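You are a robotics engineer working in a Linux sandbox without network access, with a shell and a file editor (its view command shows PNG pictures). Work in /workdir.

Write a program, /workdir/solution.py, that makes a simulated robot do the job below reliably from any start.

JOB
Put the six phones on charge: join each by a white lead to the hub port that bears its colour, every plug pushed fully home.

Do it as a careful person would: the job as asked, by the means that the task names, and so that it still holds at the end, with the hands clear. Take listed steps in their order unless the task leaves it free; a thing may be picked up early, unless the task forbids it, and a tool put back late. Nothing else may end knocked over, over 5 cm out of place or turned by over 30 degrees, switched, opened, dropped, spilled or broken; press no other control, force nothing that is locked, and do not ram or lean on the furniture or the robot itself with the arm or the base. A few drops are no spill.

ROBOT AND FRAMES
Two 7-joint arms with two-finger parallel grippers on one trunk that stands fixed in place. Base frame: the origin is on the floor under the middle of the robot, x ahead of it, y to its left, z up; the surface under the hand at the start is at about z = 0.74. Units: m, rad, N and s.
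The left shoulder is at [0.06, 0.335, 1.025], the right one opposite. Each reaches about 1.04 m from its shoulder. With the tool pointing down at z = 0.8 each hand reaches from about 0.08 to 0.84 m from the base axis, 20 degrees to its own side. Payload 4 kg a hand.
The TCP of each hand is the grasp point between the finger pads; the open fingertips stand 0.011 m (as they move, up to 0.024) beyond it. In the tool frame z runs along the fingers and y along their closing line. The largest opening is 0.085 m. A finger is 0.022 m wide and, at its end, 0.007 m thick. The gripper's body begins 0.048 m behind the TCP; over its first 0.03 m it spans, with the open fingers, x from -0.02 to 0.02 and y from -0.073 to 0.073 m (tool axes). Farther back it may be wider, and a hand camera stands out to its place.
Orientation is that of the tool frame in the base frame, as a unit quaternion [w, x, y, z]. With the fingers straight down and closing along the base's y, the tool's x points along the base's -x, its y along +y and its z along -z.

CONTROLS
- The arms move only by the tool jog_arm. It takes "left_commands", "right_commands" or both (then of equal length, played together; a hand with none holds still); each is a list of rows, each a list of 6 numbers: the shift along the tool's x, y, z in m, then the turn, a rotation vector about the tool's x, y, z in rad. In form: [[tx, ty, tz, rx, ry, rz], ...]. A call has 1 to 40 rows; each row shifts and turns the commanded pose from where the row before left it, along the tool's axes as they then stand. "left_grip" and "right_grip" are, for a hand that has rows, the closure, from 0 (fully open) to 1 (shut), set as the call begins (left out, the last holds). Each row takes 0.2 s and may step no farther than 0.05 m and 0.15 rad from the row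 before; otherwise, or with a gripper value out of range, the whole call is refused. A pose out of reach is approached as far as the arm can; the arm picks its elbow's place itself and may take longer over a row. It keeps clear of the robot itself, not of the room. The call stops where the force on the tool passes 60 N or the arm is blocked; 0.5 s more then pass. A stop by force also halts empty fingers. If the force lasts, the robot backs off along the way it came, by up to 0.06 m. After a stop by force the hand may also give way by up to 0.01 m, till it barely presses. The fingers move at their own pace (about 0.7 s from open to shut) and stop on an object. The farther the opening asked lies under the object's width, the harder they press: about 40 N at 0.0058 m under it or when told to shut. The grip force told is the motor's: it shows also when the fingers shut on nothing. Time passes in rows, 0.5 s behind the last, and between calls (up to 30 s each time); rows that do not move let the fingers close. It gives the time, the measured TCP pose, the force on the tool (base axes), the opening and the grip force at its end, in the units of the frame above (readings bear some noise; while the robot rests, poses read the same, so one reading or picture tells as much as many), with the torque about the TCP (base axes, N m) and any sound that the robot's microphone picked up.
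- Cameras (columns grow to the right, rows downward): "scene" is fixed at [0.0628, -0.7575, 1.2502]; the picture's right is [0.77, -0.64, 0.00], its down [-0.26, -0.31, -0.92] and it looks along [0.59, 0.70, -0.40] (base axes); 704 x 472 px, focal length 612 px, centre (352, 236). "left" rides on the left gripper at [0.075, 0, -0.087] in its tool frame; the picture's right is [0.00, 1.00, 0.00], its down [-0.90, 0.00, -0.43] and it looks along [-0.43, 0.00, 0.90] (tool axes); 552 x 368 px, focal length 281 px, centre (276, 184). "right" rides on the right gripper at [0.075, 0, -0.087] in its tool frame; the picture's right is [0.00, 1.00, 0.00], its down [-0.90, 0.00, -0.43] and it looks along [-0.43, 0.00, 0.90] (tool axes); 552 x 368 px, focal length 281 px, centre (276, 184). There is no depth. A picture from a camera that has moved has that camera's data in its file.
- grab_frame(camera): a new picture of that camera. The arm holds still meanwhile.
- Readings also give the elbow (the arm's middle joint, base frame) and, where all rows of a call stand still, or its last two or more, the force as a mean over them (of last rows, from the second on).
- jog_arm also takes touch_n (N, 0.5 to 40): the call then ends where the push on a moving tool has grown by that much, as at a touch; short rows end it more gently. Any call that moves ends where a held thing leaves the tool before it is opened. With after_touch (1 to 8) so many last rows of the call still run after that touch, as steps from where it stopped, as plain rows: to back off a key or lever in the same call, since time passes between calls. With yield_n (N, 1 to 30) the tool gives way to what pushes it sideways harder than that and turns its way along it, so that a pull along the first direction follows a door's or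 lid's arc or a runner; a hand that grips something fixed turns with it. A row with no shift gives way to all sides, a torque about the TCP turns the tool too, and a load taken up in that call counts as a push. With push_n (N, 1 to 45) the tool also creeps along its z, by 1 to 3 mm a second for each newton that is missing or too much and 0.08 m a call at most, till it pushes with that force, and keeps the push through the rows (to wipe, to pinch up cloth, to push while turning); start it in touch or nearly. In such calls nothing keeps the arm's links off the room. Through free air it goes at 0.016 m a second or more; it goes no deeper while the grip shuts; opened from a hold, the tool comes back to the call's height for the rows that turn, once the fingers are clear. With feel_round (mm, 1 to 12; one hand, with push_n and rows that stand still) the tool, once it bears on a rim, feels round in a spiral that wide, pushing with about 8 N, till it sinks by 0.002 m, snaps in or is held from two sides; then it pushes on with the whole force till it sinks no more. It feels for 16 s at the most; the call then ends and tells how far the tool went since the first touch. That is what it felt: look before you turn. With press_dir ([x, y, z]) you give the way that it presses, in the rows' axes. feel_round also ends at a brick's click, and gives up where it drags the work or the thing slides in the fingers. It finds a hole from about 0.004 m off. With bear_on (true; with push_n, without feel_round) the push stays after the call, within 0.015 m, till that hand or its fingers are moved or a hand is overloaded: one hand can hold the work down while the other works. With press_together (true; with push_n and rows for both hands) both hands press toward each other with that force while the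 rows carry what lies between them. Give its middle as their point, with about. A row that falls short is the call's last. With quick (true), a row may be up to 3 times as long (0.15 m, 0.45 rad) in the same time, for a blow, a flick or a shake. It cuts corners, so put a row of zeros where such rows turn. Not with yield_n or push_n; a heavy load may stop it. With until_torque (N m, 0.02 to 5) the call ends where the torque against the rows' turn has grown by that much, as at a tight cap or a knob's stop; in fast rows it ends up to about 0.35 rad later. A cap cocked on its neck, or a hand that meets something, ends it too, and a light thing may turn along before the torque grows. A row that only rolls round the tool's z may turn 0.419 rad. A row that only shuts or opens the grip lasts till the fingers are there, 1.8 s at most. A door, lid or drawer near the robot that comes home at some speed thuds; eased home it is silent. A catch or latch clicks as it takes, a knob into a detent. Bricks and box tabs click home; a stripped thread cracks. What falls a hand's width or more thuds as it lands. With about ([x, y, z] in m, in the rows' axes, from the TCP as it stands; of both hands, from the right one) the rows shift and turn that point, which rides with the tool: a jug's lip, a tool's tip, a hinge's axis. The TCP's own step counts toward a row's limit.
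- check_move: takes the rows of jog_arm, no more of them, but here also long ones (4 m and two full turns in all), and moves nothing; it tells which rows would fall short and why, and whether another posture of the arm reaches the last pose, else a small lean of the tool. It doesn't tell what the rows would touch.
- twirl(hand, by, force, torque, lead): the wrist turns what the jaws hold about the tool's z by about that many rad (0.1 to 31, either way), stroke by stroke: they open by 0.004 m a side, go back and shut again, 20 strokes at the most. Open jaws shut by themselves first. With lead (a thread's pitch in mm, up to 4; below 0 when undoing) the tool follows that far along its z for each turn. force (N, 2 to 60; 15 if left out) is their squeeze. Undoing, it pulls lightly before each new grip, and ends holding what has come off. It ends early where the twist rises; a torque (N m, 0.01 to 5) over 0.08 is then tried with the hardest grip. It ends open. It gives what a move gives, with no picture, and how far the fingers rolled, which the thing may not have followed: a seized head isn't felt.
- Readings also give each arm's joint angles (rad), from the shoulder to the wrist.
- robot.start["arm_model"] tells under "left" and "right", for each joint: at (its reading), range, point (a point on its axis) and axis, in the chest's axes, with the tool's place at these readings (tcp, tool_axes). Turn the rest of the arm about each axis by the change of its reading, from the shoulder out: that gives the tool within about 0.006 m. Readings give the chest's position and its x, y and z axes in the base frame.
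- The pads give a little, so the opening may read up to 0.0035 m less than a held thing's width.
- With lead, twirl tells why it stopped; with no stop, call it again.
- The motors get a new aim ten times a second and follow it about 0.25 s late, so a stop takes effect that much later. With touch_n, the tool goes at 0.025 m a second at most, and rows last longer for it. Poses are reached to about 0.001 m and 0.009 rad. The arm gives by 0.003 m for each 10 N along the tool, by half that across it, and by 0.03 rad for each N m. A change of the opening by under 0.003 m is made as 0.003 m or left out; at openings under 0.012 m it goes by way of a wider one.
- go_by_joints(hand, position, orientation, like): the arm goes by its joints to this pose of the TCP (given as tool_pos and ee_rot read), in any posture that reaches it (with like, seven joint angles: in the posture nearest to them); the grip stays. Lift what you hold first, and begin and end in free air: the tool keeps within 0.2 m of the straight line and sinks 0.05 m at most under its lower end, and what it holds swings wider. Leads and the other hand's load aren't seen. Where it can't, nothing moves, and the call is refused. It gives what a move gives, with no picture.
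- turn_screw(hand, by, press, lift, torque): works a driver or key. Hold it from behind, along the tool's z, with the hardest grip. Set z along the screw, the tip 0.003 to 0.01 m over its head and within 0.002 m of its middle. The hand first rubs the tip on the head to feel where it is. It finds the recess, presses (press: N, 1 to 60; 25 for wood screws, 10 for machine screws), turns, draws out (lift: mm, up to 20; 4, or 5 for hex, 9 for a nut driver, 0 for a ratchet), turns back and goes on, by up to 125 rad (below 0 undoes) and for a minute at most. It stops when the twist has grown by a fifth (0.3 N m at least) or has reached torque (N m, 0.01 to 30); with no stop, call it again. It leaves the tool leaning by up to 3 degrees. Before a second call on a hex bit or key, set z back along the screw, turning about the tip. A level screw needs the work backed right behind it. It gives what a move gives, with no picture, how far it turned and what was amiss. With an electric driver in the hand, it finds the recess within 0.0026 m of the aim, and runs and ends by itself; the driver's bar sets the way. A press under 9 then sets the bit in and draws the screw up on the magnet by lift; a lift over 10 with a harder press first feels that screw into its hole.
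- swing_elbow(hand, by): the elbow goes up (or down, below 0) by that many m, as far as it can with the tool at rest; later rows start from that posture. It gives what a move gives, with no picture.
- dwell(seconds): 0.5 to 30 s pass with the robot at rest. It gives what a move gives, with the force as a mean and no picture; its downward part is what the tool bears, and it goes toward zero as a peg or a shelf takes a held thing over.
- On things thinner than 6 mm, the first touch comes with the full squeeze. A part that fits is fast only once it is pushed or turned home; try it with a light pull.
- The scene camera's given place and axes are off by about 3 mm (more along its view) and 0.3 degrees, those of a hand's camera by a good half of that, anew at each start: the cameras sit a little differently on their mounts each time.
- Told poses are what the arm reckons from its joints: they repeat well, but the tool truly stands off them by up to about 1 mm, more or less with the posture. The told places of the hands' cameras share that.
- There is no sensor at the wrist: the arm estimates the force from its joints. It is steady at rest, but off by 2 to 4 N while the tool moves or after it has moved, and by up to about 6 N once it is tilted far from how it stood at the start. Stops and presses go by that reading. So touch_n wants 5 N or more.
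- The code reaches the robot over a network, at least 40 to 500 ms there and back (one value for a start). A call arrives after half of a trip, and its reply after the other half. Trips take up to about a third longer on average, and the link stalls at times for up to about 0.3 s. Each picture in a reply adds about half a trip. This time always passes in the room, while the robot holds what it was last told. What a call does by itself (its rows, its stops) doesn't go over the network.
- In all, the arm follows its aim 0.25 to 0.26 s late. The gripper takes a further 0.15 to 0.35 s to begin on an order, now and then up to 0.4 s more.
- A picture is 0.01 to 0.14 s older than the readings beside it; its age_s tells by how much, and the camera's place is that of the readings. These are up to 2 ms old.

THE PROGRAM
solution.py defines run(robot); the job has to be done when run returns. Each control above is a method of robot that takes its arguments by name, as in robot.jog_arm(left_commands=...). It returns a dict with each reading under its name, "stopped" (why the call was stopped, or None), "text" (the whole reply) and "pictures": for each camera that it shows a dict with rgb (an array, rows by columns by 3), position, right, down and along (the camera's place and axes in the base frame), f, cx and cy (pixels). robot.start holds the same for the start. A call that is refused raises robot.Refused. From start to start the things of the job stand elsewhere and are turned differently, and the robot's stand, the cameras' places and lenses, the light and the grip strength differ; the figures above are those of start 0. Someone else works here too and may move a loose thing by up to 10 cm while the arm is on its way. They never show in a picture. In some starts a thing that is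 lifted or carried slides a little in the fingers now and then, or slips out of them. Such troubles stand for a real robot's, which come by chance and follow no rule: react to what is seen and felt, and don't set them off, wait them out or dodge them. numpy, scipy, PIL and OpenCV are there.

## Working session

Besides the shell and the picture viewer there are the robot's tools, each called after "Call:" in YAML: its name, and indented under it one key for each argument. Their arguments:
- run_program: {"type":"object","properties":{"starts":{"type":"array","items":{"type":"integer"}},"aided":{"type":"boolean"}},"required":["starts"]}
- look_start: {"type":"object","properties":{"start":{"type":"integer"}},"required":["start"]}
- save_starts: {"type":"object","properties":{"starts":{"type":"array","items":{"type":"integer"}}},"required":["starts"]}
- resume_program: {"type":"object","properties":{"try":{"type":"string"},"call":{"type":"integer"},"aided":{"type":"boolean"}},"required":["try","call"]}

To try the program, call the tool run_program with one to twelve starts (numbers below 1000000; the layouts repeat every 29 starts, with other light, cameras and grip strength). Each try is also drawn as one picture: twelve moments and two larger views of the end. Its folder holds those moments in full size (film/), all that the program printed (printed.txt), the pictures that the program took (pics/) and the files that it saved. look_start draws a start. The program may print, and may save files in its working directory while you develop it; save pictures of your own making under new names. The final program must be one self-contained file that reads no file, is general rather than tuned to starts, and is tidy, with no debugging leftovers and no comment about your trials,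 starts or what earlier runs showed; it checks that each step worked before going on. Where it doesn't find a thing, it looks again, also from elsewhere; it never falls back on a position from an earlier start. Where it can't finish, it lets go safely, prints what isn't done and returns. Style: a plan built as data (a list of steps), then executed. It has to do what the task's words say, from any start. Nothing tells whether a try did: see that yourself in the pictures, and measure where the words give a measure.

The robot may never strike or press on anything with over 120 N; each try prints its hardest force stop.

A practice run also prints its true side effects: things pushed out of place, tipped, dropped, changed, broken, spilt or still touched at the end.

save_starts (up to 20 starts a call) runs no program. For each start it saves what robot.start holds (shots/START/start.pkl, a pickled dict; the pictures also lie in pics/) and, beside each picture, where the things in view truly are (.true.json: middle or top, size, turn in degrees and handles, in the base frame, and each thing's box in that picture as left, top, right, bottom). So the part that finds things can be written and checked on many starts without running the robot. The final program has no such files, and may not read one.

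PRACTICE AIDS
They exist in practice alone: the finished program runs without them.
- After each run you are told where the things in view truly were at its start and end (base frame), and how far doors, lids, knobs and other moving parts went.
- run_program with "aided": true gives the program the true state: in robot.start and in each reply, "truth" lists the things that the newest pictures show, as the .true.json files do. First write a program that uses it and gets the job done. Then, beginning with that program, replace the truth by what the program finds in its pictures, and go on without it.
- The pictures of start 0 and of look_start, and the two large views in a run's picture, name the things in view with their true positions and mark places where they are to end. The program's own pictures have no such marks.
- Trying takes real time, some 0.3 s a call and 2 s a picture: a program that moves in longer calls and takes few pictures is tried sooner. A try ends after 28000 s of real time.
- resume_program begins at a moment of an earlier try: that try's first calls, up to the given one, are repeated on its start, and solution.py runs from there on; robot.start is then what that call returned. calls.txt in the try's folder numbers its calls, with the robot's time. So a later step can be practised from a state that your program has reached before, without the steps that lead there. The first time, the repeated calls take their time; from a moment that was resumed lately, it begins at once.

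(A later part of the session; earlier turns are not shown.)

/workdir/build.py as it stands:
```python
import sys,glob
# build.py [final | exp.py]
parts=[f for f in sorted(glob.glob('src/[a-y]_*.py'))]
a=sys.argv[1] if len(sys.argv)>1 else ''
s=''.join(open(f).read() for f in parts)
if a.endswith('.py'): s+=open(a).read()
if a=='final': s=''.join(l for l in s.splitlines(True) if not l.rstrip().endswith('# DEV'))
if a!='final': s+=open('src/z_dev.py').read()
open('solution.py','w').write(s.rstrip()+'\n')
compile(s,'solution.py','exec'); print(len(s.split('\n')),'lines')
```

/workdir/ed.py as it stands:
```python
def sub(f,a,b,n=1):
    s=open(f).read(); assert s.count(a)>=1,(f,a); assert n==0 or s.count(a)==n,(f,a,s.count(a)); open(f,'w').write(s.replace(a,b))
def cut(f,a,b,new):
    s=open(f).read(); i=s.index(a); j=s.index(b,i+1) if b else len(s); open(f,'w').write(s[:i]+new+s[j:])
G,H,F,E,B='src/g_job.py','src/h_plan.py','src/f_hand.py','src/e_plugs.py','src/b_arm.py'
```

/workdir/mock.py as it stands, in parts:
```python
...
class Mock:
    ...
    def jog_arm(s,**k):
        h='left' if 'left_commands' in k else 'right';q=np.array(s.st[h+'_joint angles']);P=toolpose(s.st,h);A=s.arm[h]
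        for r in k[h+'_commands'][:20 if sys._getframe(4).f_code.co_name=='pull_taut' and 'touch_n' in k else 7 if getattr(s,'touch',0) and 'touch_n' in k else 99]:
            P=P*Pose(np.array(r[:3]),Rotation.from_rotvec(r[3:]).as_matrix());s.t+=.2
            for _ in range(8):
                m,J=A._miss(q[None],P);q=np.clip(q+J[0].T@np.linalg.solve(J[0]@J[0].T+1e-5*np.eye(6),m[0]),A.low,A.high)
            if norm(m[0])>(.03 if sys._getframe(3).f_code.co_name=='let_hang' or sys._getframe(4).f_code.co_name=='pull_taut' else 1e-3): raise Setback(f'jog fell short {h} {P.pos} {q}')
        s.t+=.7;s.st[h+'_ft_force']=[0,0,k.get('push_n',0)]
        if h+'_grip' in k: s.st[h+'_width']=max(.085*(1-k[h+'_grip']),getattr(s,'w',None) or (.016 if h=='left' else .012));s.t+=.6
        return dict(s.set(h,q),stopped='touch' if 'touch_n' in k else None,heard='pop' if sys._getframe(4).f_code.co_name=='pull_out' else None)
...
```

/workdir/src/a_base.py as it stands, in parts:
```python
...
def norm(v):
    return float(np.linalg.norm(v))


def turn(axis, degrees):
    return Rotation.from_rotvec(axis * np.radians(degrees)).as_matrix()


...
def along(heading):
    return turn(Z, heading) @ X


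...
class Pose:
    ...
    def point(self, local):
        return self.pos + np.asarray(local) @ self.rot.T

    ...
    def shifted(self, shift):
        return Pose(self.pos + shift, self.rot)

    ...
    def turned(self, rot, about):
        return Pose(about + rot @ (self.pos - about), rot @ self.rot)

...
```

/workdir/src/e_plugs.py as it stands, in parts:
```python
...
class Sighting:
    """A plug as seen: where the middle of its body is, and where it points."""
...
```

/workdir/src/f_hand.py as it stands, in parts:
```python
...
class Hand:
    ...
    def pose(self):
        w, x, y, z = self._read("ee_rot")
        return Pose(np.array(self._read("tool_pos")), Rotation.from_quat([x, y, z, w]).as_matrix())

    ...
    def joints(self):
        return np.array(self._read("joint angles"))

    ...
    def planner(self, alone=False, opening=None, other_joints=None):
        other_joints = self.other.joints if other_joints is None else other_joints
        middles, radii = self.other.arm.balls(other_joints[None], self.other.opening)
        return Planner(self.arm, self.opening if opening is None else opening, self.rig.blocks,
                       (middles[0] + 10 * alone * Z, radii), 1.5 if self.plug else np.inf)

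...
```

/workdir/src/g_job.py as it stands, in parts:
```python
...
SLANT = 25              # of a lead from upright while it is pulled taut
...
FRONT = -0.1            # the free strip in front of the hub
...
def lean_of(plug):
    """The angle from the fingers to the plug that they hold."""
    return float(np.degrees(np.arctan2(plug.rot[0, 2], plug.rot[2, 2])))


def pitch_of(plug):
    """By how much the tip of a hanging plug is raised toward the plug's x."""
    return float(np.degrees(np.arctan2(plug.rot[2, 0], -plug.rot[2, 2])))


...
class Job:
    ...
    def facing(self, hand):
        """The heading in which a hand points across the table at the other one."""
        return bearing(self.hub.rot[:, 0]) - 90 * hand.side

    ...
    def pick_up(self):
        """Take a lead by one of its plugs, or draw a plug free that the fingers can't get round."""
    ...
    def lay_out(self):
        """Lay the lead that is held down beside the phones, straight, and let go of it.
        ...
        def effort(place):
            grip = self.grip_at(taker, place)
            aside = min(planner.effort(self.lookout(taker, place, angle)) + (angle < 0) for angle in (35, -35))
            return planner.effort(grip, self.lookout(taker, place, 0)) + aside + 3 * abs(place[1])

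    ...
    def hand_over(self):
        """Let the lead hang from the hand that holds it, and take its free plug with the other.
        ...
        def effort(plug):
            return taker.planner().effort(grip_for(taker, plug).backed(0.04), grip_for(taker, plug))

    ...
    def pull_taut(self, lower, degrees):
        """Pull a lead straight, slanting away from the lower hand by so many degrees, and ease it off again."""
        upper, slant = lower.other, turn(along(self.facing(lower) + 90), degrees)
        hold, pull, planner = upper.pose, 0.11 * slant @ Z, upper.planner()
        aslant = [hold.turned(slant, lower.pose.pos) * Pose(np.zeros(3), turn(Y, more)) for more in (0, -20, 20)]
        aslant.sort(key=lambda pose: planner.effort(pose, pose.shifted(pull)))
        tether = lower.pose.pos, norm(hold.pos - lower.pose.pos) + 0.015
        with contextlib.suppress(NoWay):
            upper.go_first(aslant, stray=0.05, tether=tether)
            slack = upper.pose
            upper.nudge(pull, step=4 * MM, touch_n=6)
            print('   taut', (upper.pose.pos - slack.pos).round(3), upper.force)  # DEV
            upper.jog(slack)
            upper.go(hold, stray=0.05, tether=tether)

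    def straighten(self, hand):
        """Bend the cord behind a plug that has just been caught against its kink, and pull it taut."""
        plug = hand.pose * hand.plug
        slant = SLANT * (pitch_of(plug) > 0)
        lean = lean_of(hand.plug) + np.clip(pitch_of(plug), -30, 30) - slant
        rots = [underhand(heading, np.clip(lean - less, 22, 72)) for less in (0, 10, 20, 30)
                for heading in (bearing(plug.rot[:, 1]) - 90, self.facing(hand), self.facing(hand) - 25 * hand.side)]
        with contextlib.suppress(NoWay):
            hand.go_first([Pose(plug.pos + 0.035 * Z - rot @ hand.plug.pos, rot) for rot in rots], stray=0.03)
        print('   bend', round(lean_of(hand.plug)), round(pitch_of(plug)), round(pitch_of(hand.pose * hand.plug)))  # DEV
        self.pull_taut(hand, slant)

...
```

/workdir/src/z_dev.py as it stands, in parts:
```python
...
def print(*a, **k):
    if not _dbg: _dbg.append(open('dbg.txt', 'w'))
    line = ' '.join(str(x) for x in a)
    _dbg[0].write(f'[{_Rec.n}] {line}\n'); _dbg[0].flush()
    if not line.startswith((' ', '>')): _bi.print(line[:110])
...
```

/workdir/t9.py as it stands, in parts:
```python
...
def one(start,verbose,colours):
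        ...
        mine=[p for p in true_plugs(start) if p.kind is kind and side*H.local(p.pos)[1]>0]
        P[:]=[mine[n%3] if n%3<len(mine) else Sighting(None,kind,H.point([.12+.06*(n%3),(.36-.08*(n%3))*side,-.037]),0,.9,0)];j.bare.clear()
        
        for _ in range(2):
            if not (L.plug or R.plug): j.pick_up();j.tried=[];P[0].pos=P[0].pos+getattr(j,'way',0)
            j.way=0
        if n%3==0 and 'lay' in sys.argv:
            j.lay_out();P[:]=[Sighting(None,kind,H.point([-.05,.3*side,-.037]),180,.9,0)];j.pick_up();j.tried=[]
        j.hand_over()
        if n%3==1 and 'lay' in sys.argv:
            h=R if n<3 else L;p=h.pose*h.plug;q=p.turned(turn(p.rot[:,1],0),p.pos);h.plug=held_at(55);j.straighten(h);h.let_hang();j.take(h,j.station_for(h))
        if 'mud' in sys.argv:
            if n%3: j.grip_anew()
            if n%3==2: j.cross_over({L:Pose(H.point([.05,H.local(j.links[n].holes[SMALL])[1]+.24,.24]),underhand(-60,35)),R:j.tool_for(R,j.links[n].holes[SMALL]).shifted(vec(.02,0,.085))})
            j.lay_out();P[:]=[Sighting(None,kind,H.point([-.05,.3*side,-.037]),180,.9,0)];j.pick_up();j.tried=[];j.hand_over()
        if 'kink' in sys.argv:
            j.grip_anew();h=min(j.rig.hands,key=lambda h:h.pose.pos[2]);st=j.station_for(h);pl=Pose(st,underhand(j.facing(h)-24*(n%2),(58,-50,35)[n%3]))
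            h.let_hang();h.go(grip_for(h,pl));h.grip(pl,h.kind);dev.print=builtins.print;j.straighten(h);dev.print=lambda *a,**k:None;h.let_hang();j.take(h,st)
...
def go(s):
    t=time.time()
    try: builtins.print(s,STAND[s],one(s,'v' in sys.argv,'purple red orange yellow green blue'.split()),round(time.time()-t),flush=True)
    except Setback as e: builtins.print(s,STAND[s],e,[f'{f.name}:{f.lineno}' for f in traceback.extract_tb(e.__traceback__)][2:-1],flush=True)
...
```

```bash
cd /workdir && export OMP_NUM_THREADS=1 OPENBLAS_NUM_THREADS=1 && cat dev.py | head -30 && python3 - <<'EOF'
s=open('t9.py').read()
s=s.replace("        j.hand_over()\n        if n%3==1 and 'lay'","""        if 'across' in sys.argv:
            h=L if L.plug else R;h.wrong_end=True;j.attempt=1;j.lay_out();j.attempt=0;c=h.pose.pos;h.wrong_end=False
            P[:]=[Sighting(None,h.other.kind,j.table.point([FRONT+.015,-.05*h.side,.004]),j.facing(h),.9,0)];j.pick_up();j.tried=[]
            if not h.other.plug: builtins.print('  not picked',start,n);P[0].pos=P[0].pos+j.way;j.pick_up();j.tried=[]
        j.hand_over()
        if n%3==1 and 'lay'""")
open('t9.py','w').write(s)
EOF
python3 build.py && time python3 t9.py across 2>&1 | tail -40
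```

```text
import glob,pickle,time,sys,json
exec(''.join(open(f).read() for f in sorted(glob.glob('/workdir/src/[a-y]_*.py'))))
np.set_printoptions(precision=4,suppress=True,linewidth=170)
def load(run,pics=True):
    out=[];f=open(run+'/log.pkl','rb')
    while True:
        try: out.append(pickle.load(f))
        except EOFError: return out
        r=out[-1][2]
        if pics and not isinstance(r,str):
            for p in (r.get('pictures') or {}).values():
                if p['rgb'].ndim<3: p['rgb']=cv2.imdecode(p['rgb'],1)
def toolpose(d,h):
    q=d[h+'_ee_rot'];return Pose(np.array(d[h+'_tool_pos']),Rotation.from_quat([*q[1:],q[0]]).as_matrix())
def views(run):
    "all pictures of a run: (call number, hand, View, readings, truth)"
    L=load(run);st=dict(L[0][2]);out=[];mount={}
    for i,(n,k,r) in enumerate(L):
        if isinstance(r,str): continue
        st.update(r)
        if n=='grab_frame' and k['camera']!='scene':
            h=k['camera'];T=toolpose(st,h);shot=r['pictures'][h]
            if mount.get(h) is None and st[h+'_width']>.084: mount[h]=find_mount(shot,T)
            m=mount.get(h)
            out.append((i,h,View(shot,T.point(CAMERA if m is None else m)),dict(st),r.get('truth')))
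    return out
def mont(ims,cols,f='v/m1.png',scale=1,names=None):
    ims=[cv2.resize(np.clip(i if i.ndim==3 else np.dstack([i]*3),0,255).astype(np.uint8),None,fx=scale,fy=scale,interpolation=cv2.INTER_CUBIC if scale>=1 else cv2.INTER_AREA)[...,::-1].copy() for i in ims]
    h=max(i.shape[0] for i in ims);w=max(i.shape[1] for i in ims)
    W=np.zeros((h*((len(ims)+cols-1)//cols),w*min(cols,len(ims)),3),np.uint8)
2176 lines
0 (0.522, -0.05) (np.float64(1835.751529709342), 592) 42
1 (0.422, -0.05) (np.float64(2042.5009021760052), 632) 44
2 (0.472, 0) (np.float64(1970.8482856030587), 616) 43
3 (0.422, 0.05) (np.float64(2065.794927457219), 631) 45
  drag [0.22 0.1  0.  ] [array([0.05, 0.  , 0.  ])]
5 (0.372, 0) (np.float64(2329.225302761803), 703) 49
4 (0.372, -0.05) (np.float64(2202.2042355069), 673) 59
7 (0.522, -0.15) (np.float64(1860.9295230355658), 592) 51
12 (0.372, -0.15) (np.float64(2211.9105479493924), 668) 52
27 (0.522, -0.1) (np.float64(1929.353365660114), 616) 36
18 (0.422, -0.1) (np.float64(2072.517990188348), 650) 43
21 (0.422, 0) (np.float64(2014.4040358375296), 635) 44
13 (0.522, 0) (np.float64(1832.0525557242702), 570) 46
  retry grip_anew the hands are in each other's way
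28 (0.372, -0.1) (np.float64(2123.7792575002304), 647) 255
real	8m6.045s
user	13m24.493s
sys	0m0.172s
```

```bash
cd /workdir && export OMP_NUM_THREADS=1 OPENBLAS_NUM_THREADS=1 && timeout 400 python3 t9.py 0 4 7 21 kink un hub 2>&1 | grep -v "bend\|taut" | tail -20
```

```text
(no output)
```

```bash
cd /workdir && pgrep -af t9.py; export OMP_NUM_THREADS=1 OPENBLAS_NUM_THREADS=1 && (timeout 200 python3 -u t9.py 0 21 kink > o1.txt 2>&1; tail -20 o1.txt)
```

```text
   bend 7 -58 -15
   bend 7 -58 -15
0 (0.522, -0.05) jog fell short right [ 0.438  -0.076   1.2594] [ 0.5243  0.4533 -0.0137  0.5642 -0.0942  2.042  -1.7376] ['straighten:1800', 'pull_taut:1785', 'nudge:1159', 'jog:1156', 'call:1001']
21 (0.422, 0) jog fell short right [ 0.3473 -0.1902  1.2908] [ 0.3677  0.1327 -0.001   0.91   -0.097   2.042  -1.2915] ['straighten:1800', 'pull_taut:1785', 'nudge:1159', 'jog:1156', 'call:1001']
```

```bash
cd /workdir && export OMP_NUM_THREADS=1 OPENBLAS_NUM_THREADS=1 && grep -h "taut" runs/032_*/dbg.txt | head -30; timeout 200 python3 -u t9.py 0 kink v 2>&1 | tail -12
```

```text
[76]    taut [ 0.    -0.032  0.072] [ 1.6  1.  -4.3]
[241]    taut [ 0.    -0.028  0.06 ] [ 2.8 -1.3 -3.9]
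[596]    taut [-0.001 -0.041  0.088] [ 1.9 -0.3 -5.1]
[639]    taut [0.001 0.028 0.061] [-0.1 -1.6 -5.2]
[883]    taut [-0.001  0.03   0.065] [ 1.  -0.3 -5.5]
[962]    taut [ 0.    -0.029  0.06 ] [ 2.9 -0.9 -1.8]
[993]    taut [ 0.    -0.029  0.063] [ 1.9 -2.1 -4.2]
[1816]    taut [ 0.    -0.044  0.097] [ 1.  -2.3 -2.1]
[1860]    taut [-0.     0.025  0.055] [ 0.1 -0.6 -4.7]
[2017]    taut [ 0.    -0.027  0.058] [ 0.6 -1.8 -3.2]
[95]    taut [ 0.001 -0.026  0.057] [ 0.5  1.7 -5.2]
[156]    taut [-0.    -0.03   0.066] [ 2.5  2.4 -5.3]
[338]    taut [ 0.    -0.023  0.048] [-1.5  1.  -4.3]
[803]    taut [ 0.001 -0.035  0.079] [-1.2  0.7 -3.8]
[839]    taut [0.001 0.027 0.059] [-0.4  0.  -1.8]
[1033]    taut [0.    0.031 0.066] [-0.5 -0.7 -0.9]
[1070]    taut [0.    0.023 0.05 ] [-1.2 -0.3 -1.8]
[1453]    taut [-0.001 -0.042  0.088] [ 3.9  2.3 -5.4]
[1495]    taut [0.    0.028 0.061] [-0.3 -0.5 -1.6]
turn_lead  r [ 0.44 -0.08  1.24] [ 0.53  0.41  0.    0.73 -0.1   2.   -1.72] dq 0.43 J 7
sight_hanging l [0.38 0.01 0.92] [ 0.68  0.26 -0.01  2.12 -0.32  0.35 -2.6 ] dq 0.88 J 7
sight_hanging l [0.42 0.03 0.92] [ 0.11  0.45 -0.46  1.88 -0.3   0.66 -1.86] dq 0.74 J 7
catch      l [ 0.42 -0.01  0.86] [-0.05  0.69 -0.69  1.98 -0.4   0.33 -1.66] dq 0.33 J 6
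one        l [ 0.42 -0.02  0.82] [ 0.19  0.96  0.01  2.11 -1.72  1.13 -0.08] dq 1.61 J 7
straighten l [ 0.41 -0.02  0.82] [ 0.4   0.82  0.17  2.08 -1.63  1.01 -0.35] dq 0.27 J 7
straighten l [ 0.42 -0.03  0.84] [ 0.62  0.68  0.33  2.06 -1.55  0.9  -0.62] dq 0.27 J 7
straighten l [ 0.4  -0.04  0.85] [ 0.74  0.63  0.35  1.94 -1.19  0.81 -1.06] dq 0.45 J 7
straighten l [ 0.42 -0.04  0.87] [ 0.86  0.58  0.36  1.83 -0.84  0.73 -1.51] dq 0.45 J 7
   bend 7 -58 -15
pull_taut  r [ 0.44 -0.08  1.24] [ 0.53  0.41  0.    0.73 -0.1   2.   -1.72] dq 0.0 J 4
0 (0.522, -0.05) jog fell short right [ 0.438  -0.076   1.2594] [ 0.5243  0.4533 -0.0137  0.5642 -0.0942  2.042  -1.7376] ['straighten:1800', 'pull_taut:1785', 'nudge:1159', 'jog:1156', 'call:1001']
```

```bash
cd /workdir && export OMP_NUM_THREADS=1 OPENBLAS_NUM_THREADS=1 && cat > p2.py <<'EOF'
from ed import *
sub(G,'''        aslant = [hold.turned(slant, lower.pose.pos) * Pose(np.zeros(3), turn(Y, more)) for more in (0, -20, 20)]
        aslant.sort(key=lambda pose: planner.effort(pose, pose.shifted(pull)))
''','''        aslant = [hold.turned(slant, lower.pose.pos) * Pose(np.zeros(3), turn(Y, more))
                  for more in (0, -15, 15, -30, 30)]
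        aslant.sort(key=lambda pose: planner.effort(pose, pose.shifted(0.75 * pull)) > 12)
''')
sub(G,'''        slant = SLANT * (pitch_of(plug) > 0)
''','''        slant, rise = (SLANT, 0.035) if pitch_of(plug) > 0 else (0, 0)
''')
sub(G,"Pose(plug.pos + 0.035 * Z - rot @ hand.plug.pos, rot) for rot in rots]","Pose(plug.pos + rise * Z - rot @ hand.plug.pos, rot) for rot in rots]")
EOF
python3 p2.py; timeout 300 python3 -u t9.py 0 21 4 7 kink un hub > o1.txt 2>&1; grep -v "  bend\|  taut" o1.txt
```

```text
0 (0.522, -0.05) jog fell short right [ 0.438  -0.076   1.2594] [ 0.5243  0.4533 -0.0137  0.5642 -0.0942  2.042  -1.7376] ['straighten:1801', 'pull_taut:1786', 'nudge:1159', 'jog:1156', 'call:1001']
4 (0.372, -0.05) jog fell short right [ 0.2973 -0.1902  1.2947] [ 0.4467  0.0226  0.0152  1.0196 -0.099   2.042  -1.3551] ['straighten:1801', 'pull_taut:1786', 'nudge:1159', 'jog:1156', 'call:1001']
7 (0.522, -0.15) jog fell short right [ 0.438  -0.076   1.2594] [ 0.5239  0.4544 -0.0142  0.5614 -0.0939  2.042  -1.7377] ['straighten:1801', 'pull_taut:1786', 'nudge:1159', 'jog:1156', 'call:1001']
21 (0.422, 0) jog fell short right [ 0.3473 -0.3774  1.2477] [-0.5913  0.139  -0.0179  1.1826 -0.4487  2.042  -0.4641] ['straighten:1801', 'pull_taut:1786', 'nudge:1159', 'jog:1156', 'call:1001']
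```

```bash
cd /workdir && export OMP_NUM_THREADS=1 OPENBLAS_NUM_THREADS=1 && cat > t63.py <<'EOF'
import sys;sys.argv=['t9.py','kink']
from t9 import *
_pt=Job.pull_taut
def pt(self,lower,deg):
    upper=lower.other;slant=turn(along(self.facing(lower)+90),deg);hold=upper.pose;pl=upper.planner();pull=.11*slant@Z
    builtins.print(upper.name,deg,hold.pos,hold.rot[:,2].round(2),lean_of(upper.plug),upper.joints.round(2))
    for more in (0,-15,15,-30,30):
        p=hold.turned(slant,lower.pose.pos)*Pose(np.zeros(3),turn(Y,more))
        builtins.print('   ',more,[round(pl.effort(p.shifted(s*pull)),1) for s in (0,.3,.5,.75,1)])
    return _pt(self,lower,deg)
Job.pull_taut=pt
for s in (0,21): go(s)
EOF
python3 t63.py
```

```text
   bend 7 -58 -15
right 0 [ 0.438  -0.076   1.2358] [-0.04  0.08 -1.  ] 35.00000000000001 [ 0.53  0.41  0.    0.73 -0.1   2.   -1.72]
    0 [np.float64(2.0), np.float64(inf), np.float64(inf), np.float64(inf), np.float64(inf)]
    -15 [np.float64(1.2), np.float64(inf), np.float64(inf), np.float64(inf), np.float64(inf)]
    15 [np.float64(inf), np.float64(inf), np.float64(inf), np.float64(inf), np.float64(inf)]
    -30 [np.float64(0.7), np.float64(1.4), np.float64(2.3), np.float64(inf), np.float64(inf)]
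    30 [np.float64(inf), np.float64(inf), np.float64(inf), np.float64(inf), np.float64(inf)]
0 (0.522, -0.05) jog fell short right [ 0.438  -0.076   1.2594] [ 0.5243  0.4533 -0.0137  0.5642 -0.0942  2.042  -1.7376] ['straighten:1801', 'pt:10', 'pull_taut:1786', 'nudge:1159', 'jog:1156', 'call:1001']
   bend 7 -58 -15
right 0 [ 0.3473 -0.1902  1.2358] [-0.06  0.07 -1.  ] 35.00000000000002 [ 0.38  0.07  0.01  1.18 -0.09  1.92 -1.27]
    0 [np.float64(1.3), np.float64(inf), np.float64(inf), np.float64(inf), np.float64(inf)]
    -15 [np.float64(1.8), np.float64(inf), np.float64(inf), np.float64(inf), np.float64(inf)]
    15 [np.float64(0.9), np.float64(1.7), np.float64(inf), np.float64(inf), np.float64(inf)]
    -30 [np.float64(2.0), np.float64(inf), np.float64(inf), np.float64(inf), np.float64(inf)]
    30 [np.float64(0.8), np.float64(1.5), np.float64(1.9), np.float64(3.0), np.float64(inf)]
   taut [0.012 0.009 0.08 ] [0 0 0]
   bend 74 50 2
right 25 [ 0.3473 -0.1902  1.2358] [-0.06  0.07 -1.  ] 34.99999999999999 [ 0.38  0.07  0.01  1.18 -0.09  1.92 -1.27]
    0 [np.float64(0.6), np.float64(1.2), np.float64(1.8), np.float64(3.0), np.float64(inf)]
    -15 [np.float64(1.5), np.float64(2.3), np.float64(3.4), np.float64(inf), np.float64(inf)]
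    15 [np.float64(0.1), np.float64(0.3), np.float64(0.8), np.float64(1.4), np.float64(2.5)]
    -30 [np.float64(2.4), np.float64(3.8), np.float64(inf), np.float64(inf), np.float64(inf)]
    30 [np.float64(0.0), np.float64(0.0), np.float64(0.0), np.float64(0.2), np.float64(0.5)]
21 (0.422, 0) jog fell short right [ 0.3473 -0.3774  1.2477] [-0.5913  0.139  -0.0179  1.1826 -0.4487  2.042  -0.4641] ['straighten:1801', 'pt:10', 'pull_taut:1786', 'nudge:1159', 'jog:1156', 'call:1001']
```

```bash
cd /workdir && export OMP_NUM_THREADS=1 OPENBLAS_NUM_THREADS=1 && cat > p3.py <<'EOF'
from ed import *
sub(G,'''        aslant.sort(key=lambda pose: planner.effort(pose, pose.shifted(0.75 * pull)) > 12)
''','''        aslant.sort(key=lambda pose: sum(np.isinf(planner.effort(pose.shifted(share * pull)))
                                         for share in (0, 0.3, 0.5, 0.75)))
''')
sub('mock.py',"if norm(m[0])>(.03 if sys._getframe(3).f_code.co_name=='let_hang' or sys._getframe(4).f_code.co_name=='pull_taut' else 1e-3)","if norm(m[0])>(.03 if sys._getframe(3).f_code.co_name=='let_hang' else .08 if sys._getframe(4).f_code.co_name=='pull_taut' else 1e-3)")
EOF
python3 p3.py; timeout 280 python3 -u t9.py 0 21 4 7 kink un hub > o1.txt 2>&1; grep -v "  bend\|  taut" o1.txt
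```

```text
0 (0.522, -0.05) (np.float64(3019.229427422961), 891) 57
21 (0.422, 0) (np.float64(3467.596495088872), 990) 71
4 (0.372, -0.05) [0.264 0.141 0.822] is out of reach ['go:1100']
7 (0.522, -0.15) (np.float64(3030.059293425678), 897) 61
```

```bash
cd /workdir && python3 build.py && df -h /workdir | tail -1 && du -sh runs
```

```text
2178 lines
/dev/vda        252G  7.0G   75G   9% /
4.9G	runs
```

Call:
run_program:
  starts: [116,117,118,119,120,121,122,123,124,125,126,127]
  aided: false

```text
start 116: the program ran to its end; ended at 1671 s after 903 calls; force stops 0; side effects: none; picture: runs/033_start116/film.png
truly, at the start (base frame, m): white charging lead middle [0.623, 0.325, 0.742]; large lead plug middle [0.748, 0.356, 0.744], turned -85.0 degrees; small lead plug middle [0.751, 0.314, 0.743], turned -85.0 degrees; white charging lead middle [0.611, 0.237, 0.742]; large lead plug middle [0.735, 0.205, 0.744], turned -114.0 degrees; small lead plug middle [0.718, 0.167, 0.743], turned -114.0 degrees; white charging lead middle [0.465, 0.127, 0.742]; large lead plug middle [0.585, 0.161, 0.744], turned -75.0 degrees; small lead plug middle [0.596, 0.12, 0.743], turned -75.0 degrees; white charging lead middle [0.64, -0.23, 0.744]; large lead plug middle [0.744, -0.152, 0.744], turned -89.0 degrees; small lead plug middle [0.744, -0.194, 0.743], turned -89.0 degrees; white charging lead middle [0.658, -0.397, 0.745]; large lead plug middle [0.784, -0.367, 0.744], turned -94.0 degrees; small lead plug middle [0.781, -0.409, 0.743], turned -94.0 degrees; white charging lead middle [0.585, -0.422, 0.742]
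truly, at the end (base frame, m): white charging lead middle [0.639, 0.065, 0.844]; large lead plug middle [0.522, 0.055, 0.793], turned -91.0 degrees; small lead plug middle [0.662, 0.039, 0.929], turned -87.0 degrees; white charging lead middle [0.61, 0.071, 0.845]; large lead plug middle [0.522, 0.013, 0.793], turned -91.0 degrees; small lead plug middle [0.6, 0.038, 0.907], turned -87.0 degrees; white charging lead middle [0.627, 0.016, 0.892]; large lead plug middle [0.522, -0.029, 0.793], turned -91.0 degrees; small lead plug middle [0.662, -0.05, 0.929], turned -89.0 degrees; white charging lead middle [0.624, -0.149, 0.909]; large lead plug middle [0.522, -0.155, 0.793], turned -90.0 degrees; small lead plug middle [0.6, -0.137, 0.907], turned -89.0 degrees; white charging lead middle [0.619, -0.016, 0.9]; large lead plug middle [0.522, -0.071, 0.793], turned -90.0 degrees; small lead plug middle [0.6, -0.05, 0.907], turned -89.0 degrees; white charging lead middle [0.65, -0.09, 0.909]
All six phones are on charge.
1670.9

start 117: the program ran to its end; ended at 2187 s after 1163 calls; force stops 0; side effects: none; picture: runs/033_start117/film.png
truly, at the start (base frame, m): white charging lead middle [0.549, 0.336, 0.742]; large lead plug middle [0.656, 0.31, 0.744], turned -135.0 degrees; small lead plug middle [0.668, 0.261, 0.743], turned -110.0 degrees; white charging lead middle [0.482, 0.346, 0.743]; large lead plug middle [0.602, 0.308, 0.744], turned -116.0 degrees; small lead plug middle [0.588, 0.269, 0.743], turned -115.0 degrees; white charging lead middle [0.404, 0.138, 0.742]; large lead plug middle [0.522, 0.179, 0.744], turned -73.0 degrees; small lead plug middle [0.534, 0.139, 0.743], turned -73.0 degrees; white charging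 lead middle [0.509, -0.294, 0.743]; large lead plug middle [0.634, -0.297, 0.744], turned -97.0 degrees; small lead plug middle [0.632, -0.34, 0.743], turned -98.0 degrees; white charging lead middle [0.457, -0.279, 0.744]; large lead plug middle [0.586, -0.271, 0.744], turned -95.0 degrees; small lead plug middle [0.58, -0.308, 0.743], turned -95.0 degrees; white charging lead middle [0.385, -0.456, 0.742]
truly, at the end (base frame, m): white charging lead middle [0.541, 0.063, 0.849]; large lead plug middle [0.422, 0.055, 0.793], turned -92.0 degrees; small lead plug middle [0.559, 0.038, 0.929], turned -87.0 degrees; white charging lead middle [0.496, -0.078, 0.899]; large lead plug middle [0.422, -0.155, 0.793], turned -90.0 degrees; small lead plug middle [0.5, -0.138, 0.907], turned -88.0 degrees; white charging lead middle [0.526, 0.063, 0.856]; large lead plug middle [0.422, 0.013, 0.793], turned -91.0 degrees; small lead plug middle [0.5, 0.038, 0.907], turned -87.0 degrees; white charging lead middle [0.518, -0.016, 0.9]; large lead plug middle [0.422, -0.071, 0.793], turned -90.0 degrees; small lead plug middle [0.5, -0.05, 0.907], turned -87.0 degrees; white charging lead middle [0.491, -0.099, 0.857]; large lead plug middle [0.422, -0.113, 0.793], turned 90.0 degrees; small lead plug middle [0.562, -0.138, 0.929], turned 93.0 degrees; white charging lead middle [0.532, 0.013, 0.9]
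port 2: pick a lead up: the fingers could not get round the plug
port 3: pick a lead up: the fingers could not get round the plug
port 5: pick a lead up: the plug is not where it was
port 5: pick a lead up: the fingers could not get round the plug
port 5: pick a lead up: the plug is not where it was
port 6: pick a lead up: the fingers could not get round the plug
port 6: pick a lead up: the fingers could not get round the plug
port 6: pick a lead up: the fingers could not get round the plug
All six phones are on charge.
2187.1

start 118: the program ran to its end; ended at 1725 s after 927 calls; force stops 0; side effects: none; picture: runs/033_start118/film.png
truly, at the start (base frame, m): white charging lead middle [0.503, 0.407, 0.742]; large lead plug middle [0.631, 0.401, 0.744], turned -102.0 degrees; small lead plug middle [0.622, 0.36, 0.743], turned -102.0 degrees; white charging lead middle [0.552, 0.293, 0.742]; large lead plug middle [0.679, 0.312, 0.744], turned -91.0 degrees; small lead plug middle [0.678, 0.27, 0.743], turned -91.0 degrees; white charging lead middle [0.545, 0.178, 0.742]; large lead plug middle [0.668, 0.198, 0.744], turned -83.0 degrees; small lead plug middle [0.673, 0.157, 0.743], turned -83.0 degrees; white charging lead middle [0.557, -0.319, 0.744]; large lead plug middle [0.666, -0.254, 0.744], turned -69.0 degrees; small lead plug middle [0.676, -0.276, 0.744], turned -63.0 degrees; white charging lead middle [0.578, -0.299, 0.743]; large lead plug middle [0.697, -0.345, 0.744], turned -115.0 degrees; small lead plug middle [0.679, -0.379, 0.744], turned -116.0 degrees; white charging lead middle [0.476, -0.331, 0.744]
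truly, at the end (base frame, m): white charging lead middle [0.59, 0.111, 0.848]; large lead plug middle [0.472, 0.105, 0.793], turned -91.0 degrees; small lead plug middle [0.612, 0.088, 0.929], turned -87.0 degrees; white charging lead middle [0.553, 0.103, 0.833]; large lead plug middle [0.472, 0.063, 0.793], turned -90.0 degrees; small lead plug middle [0.55, 0.088, 0.907], turned -88.0 degrees; white charging lead middle [0.577, 0.062, 0.893]; large lead plug middle [0.472, 0.021, 0.793], turned -91.0 degrees; small lead plug middle [0.61, 0.0, 0.929], turned -87.0 degrees; white charging lead middle [0.569, -0.053, 0.902]; large lead plug middle [0.472, -0.105, 0.793], turned -91.0 degrees; small lead plug middle [0.55, -0.088, 0.907], turned -88.0 degrees; white charging lead middle [0.595, -0.044, 0.904]; large lead plug middle [0.472, -0.063, 0.793], turned -91.0 degrees; small lead plug middle [0.612, -0.088, 0.929], turned -87.0 degrees; white charging lead middle [0.57, 0.035, 0.899]
All six phones are on charge.
1725.0

start 119: the program ran to its end; ended at 1813 s after 943 calls; force stops 0; side effects: none; picture: runs/033_start119/film.png
truly, at the start (base frame, m): white charging lead middle [0.386, 0.468, 0.742]; large lead plug middle [0.514, 0.468, 0.744], turned -100.0 degrees; small lead plug middle [0.507, 0.426, 0.743], turned -100.0 degrees; white charging lead middle [0.517, 0.363, 0.743]; large lead plug middle [0.641, 0.4, 0.744], turned -83.0 degrees; small lead plug middle [0.644, 0.361, 0.743], turned -85.0 degrees; white charging lead middle [0.498, 0.34, 0.744]; large lead plug middle [0.62, 0.298, 0.744], turned -120.0 degrees; small lead plug middle [0.6, 0.261, 0.743], turned -118.0 degrees; white charging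 lead middle [0.589, -0.058, 0.796]; large lead plug middle [0.675, -0.033, 0.744], turned -89.0 degrees; small lead plug middle [0.675, -0.075, 0.744], turned -89.0 degrees; white charging lead middle [0.521, -0.154, 0.742]; large lead plug middle [0.649, -0.157, 0.744], turned -101.0 degrees; small lead plug middle [0.641, -0.198, 0.743], turned -101.0 degrees; white charging lead middle [0.444, -0.242, 0.742]
truly, at the end (base frame, m): white charging lead middle [0.541, 0.164, 0.847]; large lead plug middle [0.422, 0.155, 0.793], turned -91.0 degrees; small lead plug middle [0.561, 0.138, 0.929], turned -87.0 degrees; white charging lead middle [0.526, 0.161, 0.859]; large lead plug middle [0.422, 0.113, 0.793], turned -90.0 degrees; small lead plug middle [0.5, 0.139, 0.907], turned -87.0 degrees; white charging lead middle [0.528, 0.112, 0.895]; large lead plug middle [0.422, 0.071, 0.793], turned -91.0 degrees; small lead plug middle [0.561, 0.05, 0.929], turned -87.0 degrees; white charging lead middle [0.515, 0.003, 0.916]; large lead plug middle [0.423, -0.055, 0.793], turned -90.0 degrees; small lead plug middle [0.5, -0.038, 0.907], turned -88.0 degrees; white charging lead middle [0.548, 0.007, 0.904]; large lead plug middle [0.422, -0.013, 0.793], turned -91.0 degrees; small lead plug middle [0.562, -0.038, 0.929], turned -87.0 degrees; white charging lead middle [0.518, 0.085, 0.899]
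port 6: hold both plugs tip first: the hands are in each other's way
All six phones are on charge.
1813.4

start 120: the program ran to its end; ended at 2030 s after 918 calls; force stops 0; side effects: none; picture: runs/033_start120/film.png
truly, at the start (base frame, m): white charging lead middle [0.451, 0.395, 0.74]; large lead plug middle [0.574, 0.359, 0.744], turned -115.0 degrees; small lead plug middle [0.556, 0.322, 0.743], turned -115.0 degrees; white charging lead middle [0.311, 0.255, 0.742]; large lead plug middle [0.438, 0.271, 0.744], turned -92.0 degrees; small lead plug middle [0.436, 0.229, 0.743], turned -92.0 degrees; white charging lead middle [0.445, 0.152, 0.742]; large lead plug middle [0.573, 0.143, 0.744], turned -103.0 degrees; small lead plug middle [0.563, 0.102, 0.743], turned -103.0 degrees; white charging lead middle [0.508, -0.218, 0.744]; large lead plug middle [0.597, -0.126, 0.744], turned -89.0 degrees; small lead plug middle [0.597, -0.168, 0.743], turned -89.0 degrees; white charging lead middle [0.399, -0.405, 0.743]; large lead plug middle [0.49, -0.315, 0.744], turned -57.0 degrees; small lead plug middle [0.515, -0.349, 0.743], turned -54.0 degrees; white charging lead middle [0.39, -0.362, 0.743]
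truly, at the end (base frame, m): white charging lead middle [0.49, 0.063, 0.849]; large lead plug middle [0.372, 0.055, 0.793], turned -92.0 degrees; small lead plug middle [0.512, 0.039, 0.929], turned -87.0 degrees; white charging lead middle [0.453, 0.054, 0.833]; large lead plug middle [0.372, 0.013, 0.793], turned -90.0 degrees; small lead plug middle [0.45, 0.038, 0.907], turned -88.0 degrees; white charging lead middle [0.479, 0.012, 0.893]; large lead plug middle [0.372, -0.029, 0.793], turned -90.0 degrees; small lead plug middle [0.512, -0.05, 0.929], turned -87.0 degrees; white charging lead middle [0.416, -0.131, 0.821]; large lead plug middle [0.372, -0.155, 0.793], turned -90.0 degrees; small lead plug middle [0.45, -0.138, 0.907], turned 92.0 degrees; white charging lead middle [0.495, -0.093, 0.906]; large lead plug middle [0.372, -0.113, 0.793], turned -91.0 degrees; small lead plug middle [0.512, -0.138, 0.929], turned -87.0 degrees; white charging lead middle [0.469, -0.017, 0.9]
All six phones are on charge.
2029.7

start 121: the program ran to its end; ended at 1880 s after 966 calls; force stops 1, the hardest at 74 N; side effects: none; picture: runs/033_start121/film.png
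truly, at the start (base frame, m): white charging lead middle [0.505, 0.361, 0.742]; large lead plug middle [0.621, 0.407, 0.744], turned -69.0 degrees; small lead plug middle [0.635, 0.368, 0.743], turned -69.0 degrees; white charging lead middle [0.3, 0.276, 0.742]; large lead plug middle [0.422, 0.316, 0.744], turned -81.0 degrees; small lead plug middle [0.428, 0.274, 0.743], turned -81.0 degrees; white charging lead middle [0.537, 0.158, 0.742]; large lead plug middle [0.59, 0.1, 0.744], turned -78.0 degrees; small lead plug middle [0.599, 0.059, 0.743], turned -78.0 degrees; white charging lead middle [0.459, -0.195, 0.742]; large lead plug middle [0.59, -0.183, 0.744], turned -117.0 degrees; small lead plug middle [0.57, -0.221, 0.743], turned -117.0 degrees; white charging lead middle [0.311, -0.192, 0.743]; large lead plug middle [0.441, -0.171, 0.744], turned -101.0 degrees; small lead plug middle [0.432, -0.211, 0.743], turned -101.0 degrees; white charging lead middle [0.513, -0.28, 0.742]
truly, at the end (base frame, m): white charging lead middle [0.495, 0.116, 0.849]; large lead plug middle [0.372, 0.105, 0.793], turned -91.0 degrees; small lead plug middle [0.512, 0.088, 0.929], turned -87.0 degrees; white charging lead middle [0.455, 0.101, 0.834]; large lead plug middle [0.372, 0.063, 0.793], turned -90.0 degrees; small lead plug middle [0.45, 0.088, 0.907], turned -88.0 degrees; white charging lead middle [0.441, 0.06, 0.873]; large lead plug middle [0.372, 0.021, 0.793], turned 90.0 degrees; small lead plug middle [0.512, 0.0, 0.929], turned -87.0 degrees; white charging lead middle [0.481, -0.028, 0.915]; large lead plug middle [0.372, -0.063, 0.793], turned -90.0 degrees; small lead plug middle [0.512, -0.088, 0.929], turned -87.0 degrees; white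 charging lead middle [0.466, -0.056, 0.905]; large lead plug middle [0.373, -0.105, 0.793], turned -90.0 degrees; small lead plug middle [0.45, -0.088, 0.907], turned -88.0 degrees; white charging lead middle [0.448, 0.061, 0.878]
port 2: plug it into the phone: the right arm did not get where it was sent: stopped (right hand): the force o
All six phones are on charge.
1880.0

start 122: the program ran to its end; ended at 2113 s after 949 calls; force stops 0; side effects: none; picture: runs/033_start122/film.png
truly, at the start (base frame, m): white charging lead middle [0.478, 0.161, 0.744]; large lead plug middle [0.573, 0.24, 0.744], turned -55.0 degrees; small lead plug middle [0.597, 0.206, 0.743], turned -55.0 degrees; white charging lead middle [0.354, 0.331, 0.742]; large lead plug middle [0.471, 0.278, 0.744], turned -124.0 degrees; small lead plug middle [0.447, 0.243, 0.743], turned -124.0 degrees; white charging lead middle [0.385, 0.189, 0.742]; large lead plug middle [0.513, 0.203, 0.744], turned -93.0 degrees; small lead plug middle [0.51, 0.161, 0.743], turned -93.0 degrees; white charging lead middle [0.454, -0.27, 0.744]; large lead plug middle [0.577, -0.303, 0.744], turned -117.0 degrees; small lead plug middle [0.558, -0.34, 0.743], turned -117.0 degrees; white charging lead middle [0.34, -0.297, 0.742]; large lead plug middle [0.468, -0.31, 0.744], turned -105.0 degrees; small lead plug middle [0.457, -0.35, 0.743], turned -105.0 degrees; white charging lead middle [0.331, -0.457, 0.742]
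truly, at the end (base frame, m): white charging lead middle [0.456, 0.074, 0.846]; large lead plug middle [0.372, 0.013, 0.793], turned -91.0 degrees; small lead plug middle [0.45, 0.038, 0.907], turned -87.0 degrees; white charging lead middle [0.491, 0.063, 0.845]; large lead plug middle [0.372, 0.055, 0.793], turned -92.0 degrees; small lead plug middle [0.512, 0.038, 0.929], turned -87.0 degrees; white charging lead middle [0.48, 0.012, 0.893]; large lead plug middle [0.372, -0.029, 0.793], turned -90.0 degrees; small lead plug middle [0.512, -0.05, 0.929], turned -87.0 degrees; white charging lead middle [0.454, -0.094, 0.9]; large lead plug middle [0.373, -0.155, 0.793], turned -91.0 degrees; small lead plug middle [0.45, -0.138, 0.907], turned -88.0 degrees; white charging lead middle [0.496, -0.093, 0.907]; large lead plug middle [0.372, -0.113, 0.793], turned -91.0 degrees; small lead plug middle [0.512, -0.138, 0.929], turned -87.0 degrees; white charging lead middle [0.469, -0.016, 0.899]
All six phones are on charge.
2112.4

start 123: the simulator could not run this start; take another

start 124: the program ran to its end; ended at 1850 s after 943 calls; force stops 0; side effects: none; picture: runs/033_start124/film.png
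truly, at the start (base frame, m): white charging lead middle [0.582, 0.366, 0.742]; large lead plug middle [0.706, 0.397, 0.744], turned -85.0 degrees; small lead plug middle [0.709, 0.355, 0.743], turned -85.0 degrees; white charging lead middle [0.488, 0.283, 0.742]; large lead plug middle [0.607, 0.332, 0.744], turned -77.0 degrees; small lead plug middle [0.616, 0.291, 0.743], turned -77.0 degrees; white charging lead middle [0.503, 0.175, 0.742]; large lead plug middle [0.614, 0.212, 0.744], turned -60.0 degrees; small lead plug middle [0.635, 0.176, 0.743], turned -60.0 degrees; white charging lead middle [0.563, -0.213, 0.743]; large lead plug middle [0.693, -0.21, 0.744], turned -105.0 degrees; small lead plug middle [0.682, -0.251, 0.743], turned -105.0 degrees; white charging lead middle [0.582, -0.273, 0.742]; large lead plug middle [0.704, -0.312, 0.744], turned -117.0 degrees; small lead plug middle [0.684, -0.35, 0.743], turned -117.0 degrees; white charging lead middle [0.397, -0.345, 0.742]
truly, at the end (base frame, m): white charging lead middle [0.59, 0.112, 0.849]; large lead plug middle [0.472, 0.105, 0.793], turned -91.0 degrees; small lead plug middle [0.611, 0.088, 0.929], turned -87.0 degrees; white charging lead middle [0.575, 0.111, 0.857]; large lead plug middle [0.472, 0.063, 0.793], turned -91.0 degrees; small lead plug middle [0.55, 0.088, 0.907], turned -87.0 degrees; white charging lead middle [0.578, 0.061, 0.893]; large lead plug middle [0.472, 0.021, 0.793], turned -91.0 degrees; small lead plug middle [0.611, 0.0, 0.929], turned -87.0 degrees; white charging lead middle [0.571, -0.054, 0.9]; large lead plug middle [0.472, -0.105, 0.793], turned -90.0 degrees; small lead plug middle [0.55, -0.088, 0.907], turned -87.0 degrees; white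 charging lead middle [0.595, -0.041, 0.901]; large lead plug middle [0.472, -0.063, 0.793], turned -91.0 degrees; small lead plug middle [0.612, -0.088, 0.929], turned -87.0 degrees; white charging lead middle [0.569, 0.035, 0.901]
All six phones are on charge.
1849.9

start 125: the program ran to its end; ended at 1998 s after 929 calls; force stops 0; side effects: none; picture: runs/033_start125/film.png
truly, at the start (base frame, m): white charging lead middle [0.373, 0.392, 0.74]; large lead plug middle [0.495, 0.353, 0.744], turned -117.0 degrees; small lead plug middle [0.476, 0.316, 0.743], turned -117.0 degrees; white charging lead middle [0.483, 0.205, 0.742]; large lead plug middle [0.601, 0.263, 0.744], turned -77.0 degrees; small lead plug middle [0.607, 0.221, 0.743], turned -72.0 degrees; white charging lead middle [0.438, 0.189, 0.744]; large lead plug middle [0.573, 0.177, 0.745], turned -105.0 degrees; small lead plug middle [0.544, 0.128, 0.743], turned -100.0 degrees; white charging lead middle [0.364, -0.251, 0.742]; large lead plug middle [0.492, -0.248, 0.744], turned -98.0 degrees; small lead plug middle [0.486, -0.29, 0.743], turned -98.0 degrees; white charging lead middle [0.508, -0.345, 0.744]; large lead plug middle [0.637, -0.333, 0.744], turned -100.0 degrees; small lead plug middle [0.63, -0.374, 0.743], turned -100.0 degrees; white charging lead middle [0.431, -0.359, 0.742]
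truly, at the end (base frame, m): white charging lead middle [0.49, 0.063, 0.849]; large lead plug middle [0.372, 0.055, 0.793], turned -92.0 degrees; small lead plug middle [0.512, 0.038, 0.929], turned -87.0 degrees; white charging lead middle [0.452, 0.058, 0.834]; large lead plug middle [0.372, 0.013, 0.793], turned -91.0 degrees; small lead plug middle [0.45, 0.038, 0.907], turned -89.0 degrees; white charging lead middle [0.48, 0.012, 0.892]; large lead plug middle [0.373, -0.029, 0.793], turned -90.0 degrees; small lead plug middle [0.512, -0.05, 0.929], turned -87.0 degrees; white charging lead middle [0.454, -0.094, 0.902]; large lead plug middle [0.372, -0.155, 0.793], turned -90.0 degrees; small lead plug middle [0.45, -0.138, 0.907], turned -88.0 degrees; white charging lead middle [0.469, -0.017, 0.899]; large lead plug middle [0.372, -0.071, 0.793], turned -90.0 degrees; small lead plug middle [0.448, -0.05, 0.907], turned -87.0 degrees; white charging lead middle [0.497, -0.093, 0.906]
All six phones are on charge.
1998.2

start 126: the program ran to its end; ended at 1828 s after 967 calls; force stops 0; side effects: none; picture: runs/033_start126/film.png
truly, at the start (base frame, m): white charging lead middle [0.357, 0.307, 0.742]; large lead plug middle [0.482, 0.335, 0.744], turned -87.0 degrees; small lead plug middle [0.485, 0.293, 0.743], turned -87.0 degrees; white charging lead middle [0.531, 0.271, 0.742]; large lead plug middle [0.662, 0.273, 0.744], turned -125.0 degrees; small lead plug middle [0.638, 0.239, 0.743], turned -125.0 degrees; white charging lead middle [0.431, 0.144, 0.742]; large lead plug middle [0.545, 0.196, 0.744], turned -68.0 degrees; small lead plug middle [0.56, 0.157, 0.743], turned -68.0 degrees; white charging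 lead middle [0.491, -0.253, 0.742]; large lead plug middle [0.621, -0.246, 0.744], turned -103.0 degrees; small lead plug middle [0.611, -0.287, 0.743], turned -103.0 degrees; white charging lead middle [0.396, -0.358, 0.742]; large lead plug middle [0.516, -0.314, 0.744], turned -79.0 degrees; small lead plug middle [0.524, -0.355, 0.743], turned -79.0 degrees; white charging lead middle [0.508, -0.474, 0.741]
truly, at the end (base frame, m): white charging lead middle [0.541, 0.061, 0.848]; large lead plug middle [0.422, 0.055, 0.793], turned -92.0 degrees; small lead plug middle [0.562, 0.038, 0.929], turned -88.0 degrees; white charging lead middle [0.507, 0.057, 0.877]; large lead plug middle [0.422, 0.013, 0.793], turned -90.0 degrees; small lead plug middle [0.5, 0.038, 0.907], turned -88.0 degrees; white charging lead middle [0.528, 0.012, 0.892]; large lead plug middle [0.422, -0.029, 0.793], turned -90.0 degrees; small lead plug middle [0.561, -0.05, 0.929], turned -87.0 degrees; white charging lead middle [0.521, -0.104, 0.902]; large lead plug middle [0.422, -0.155, 0.793], turned -90.0 degrees; small lead plug middle [0.5, -0.138, 0.907], turned -88.0 degrees; white charging lead middle [0.544, -0.095, 0.901]; large lead plug middle [0.422, -0.113, 0.793], turned -91.0 degrees; small lead plug middle [0.562, -0.138, 0.929], turned -87.0 degrees; white charging lead middle [0.52, -0.018, 0.9]
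port 5: hold both plugs tip first: the plug slipped out of the right hand
All six phones are on charge.
1827.6

start 127: the program ran to its end; ended at 1665 s after 896 calls; force stops 0; side effects: none; picture: runs/033_start127/film.png
truly, at the start (base frame, m): white charging lead middle [0.386, 0.291, 0.742]; large lead plug middle [0.495, 0.359, 0.744], turned -67.0 degrees; small lead plug middle [0.511, 0.32, 0.743], turned -67.0 degrees; white charging lead middle [0.51, 0.225, 0.742]; large lead plug middle [0.637, 0.21, 0.744], turned -106.0 degrees; small lead plug middle [0.625, 0.169, 0.743], turned -106.0 degrees; white charging lead middle [0.544, 0.122, 0.742]; large lead plug middle [0.666, 0.103, 0.744], turned -98.0 degrees; small lead plug middle [0.66, 0.062, 0.743], turned -98.0 degrees; white charging lead middle [0.504, -0.295, 0.744]; large lead plug middle [0.627, -0.285, 0.745], turned -99.0 degrees; small lead plug middle [0.632, -0.321, 0.744], turned -99.0 degrees; white charging lead middle [0.564, -0.298, 0.744]; large lead plug middle [0.688, -0.267, 0.744], turned -87.0 degrees; small lead plug middle [0.692, -0.309, 0.743], turned -87.0 degrees; white charging lead middle [0.562, -0.346, 0.743]
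truly, at the end (base frame, m): white charging lead middle [0.541, 0.061, 0.846]; large lead plug middle [0.422, 0.055, 0.793], turned -91.0 degrees; small lead plug middle [0.562, 0.038, 0.929], turned -87.0 degrees; white charging lead middle [0.502, 0.072, 0.843]; large lead plug middle [0.422, 0.013, 0.793], turned -91.0 degrees; small lead plug middle [0.5, 0.038, 0.907], turned -87.0 degrees; white charging lead middle [0.526, 0.013, 0.892]; large lead plug middle [0.422, -0.029, 0.793], turned -90.0 degrees; small lead plug middle [0.561, -0.05, 0.929], turned -87.0 degrees; white charging lead middle [0.522, -0.103, 0.902]; large lead plug middle [0.422, -0.155, 0.793], turned -90.0 degrees; small lead plug middle [0.5, -0.138, 0.907], turned -89.0 degrees; white charging lead middle [0.534, -0.071, 0.908]; large lead plug middle [0.422, -0.113, 0.793], turned -90.0 degrees; small lead plug middle [0.562, -0.138, 0.929], turned -87.0 degrees; white charging lead middle [0.519, -0.015, 0.899]
All six phones are on charge.
1664.5
```

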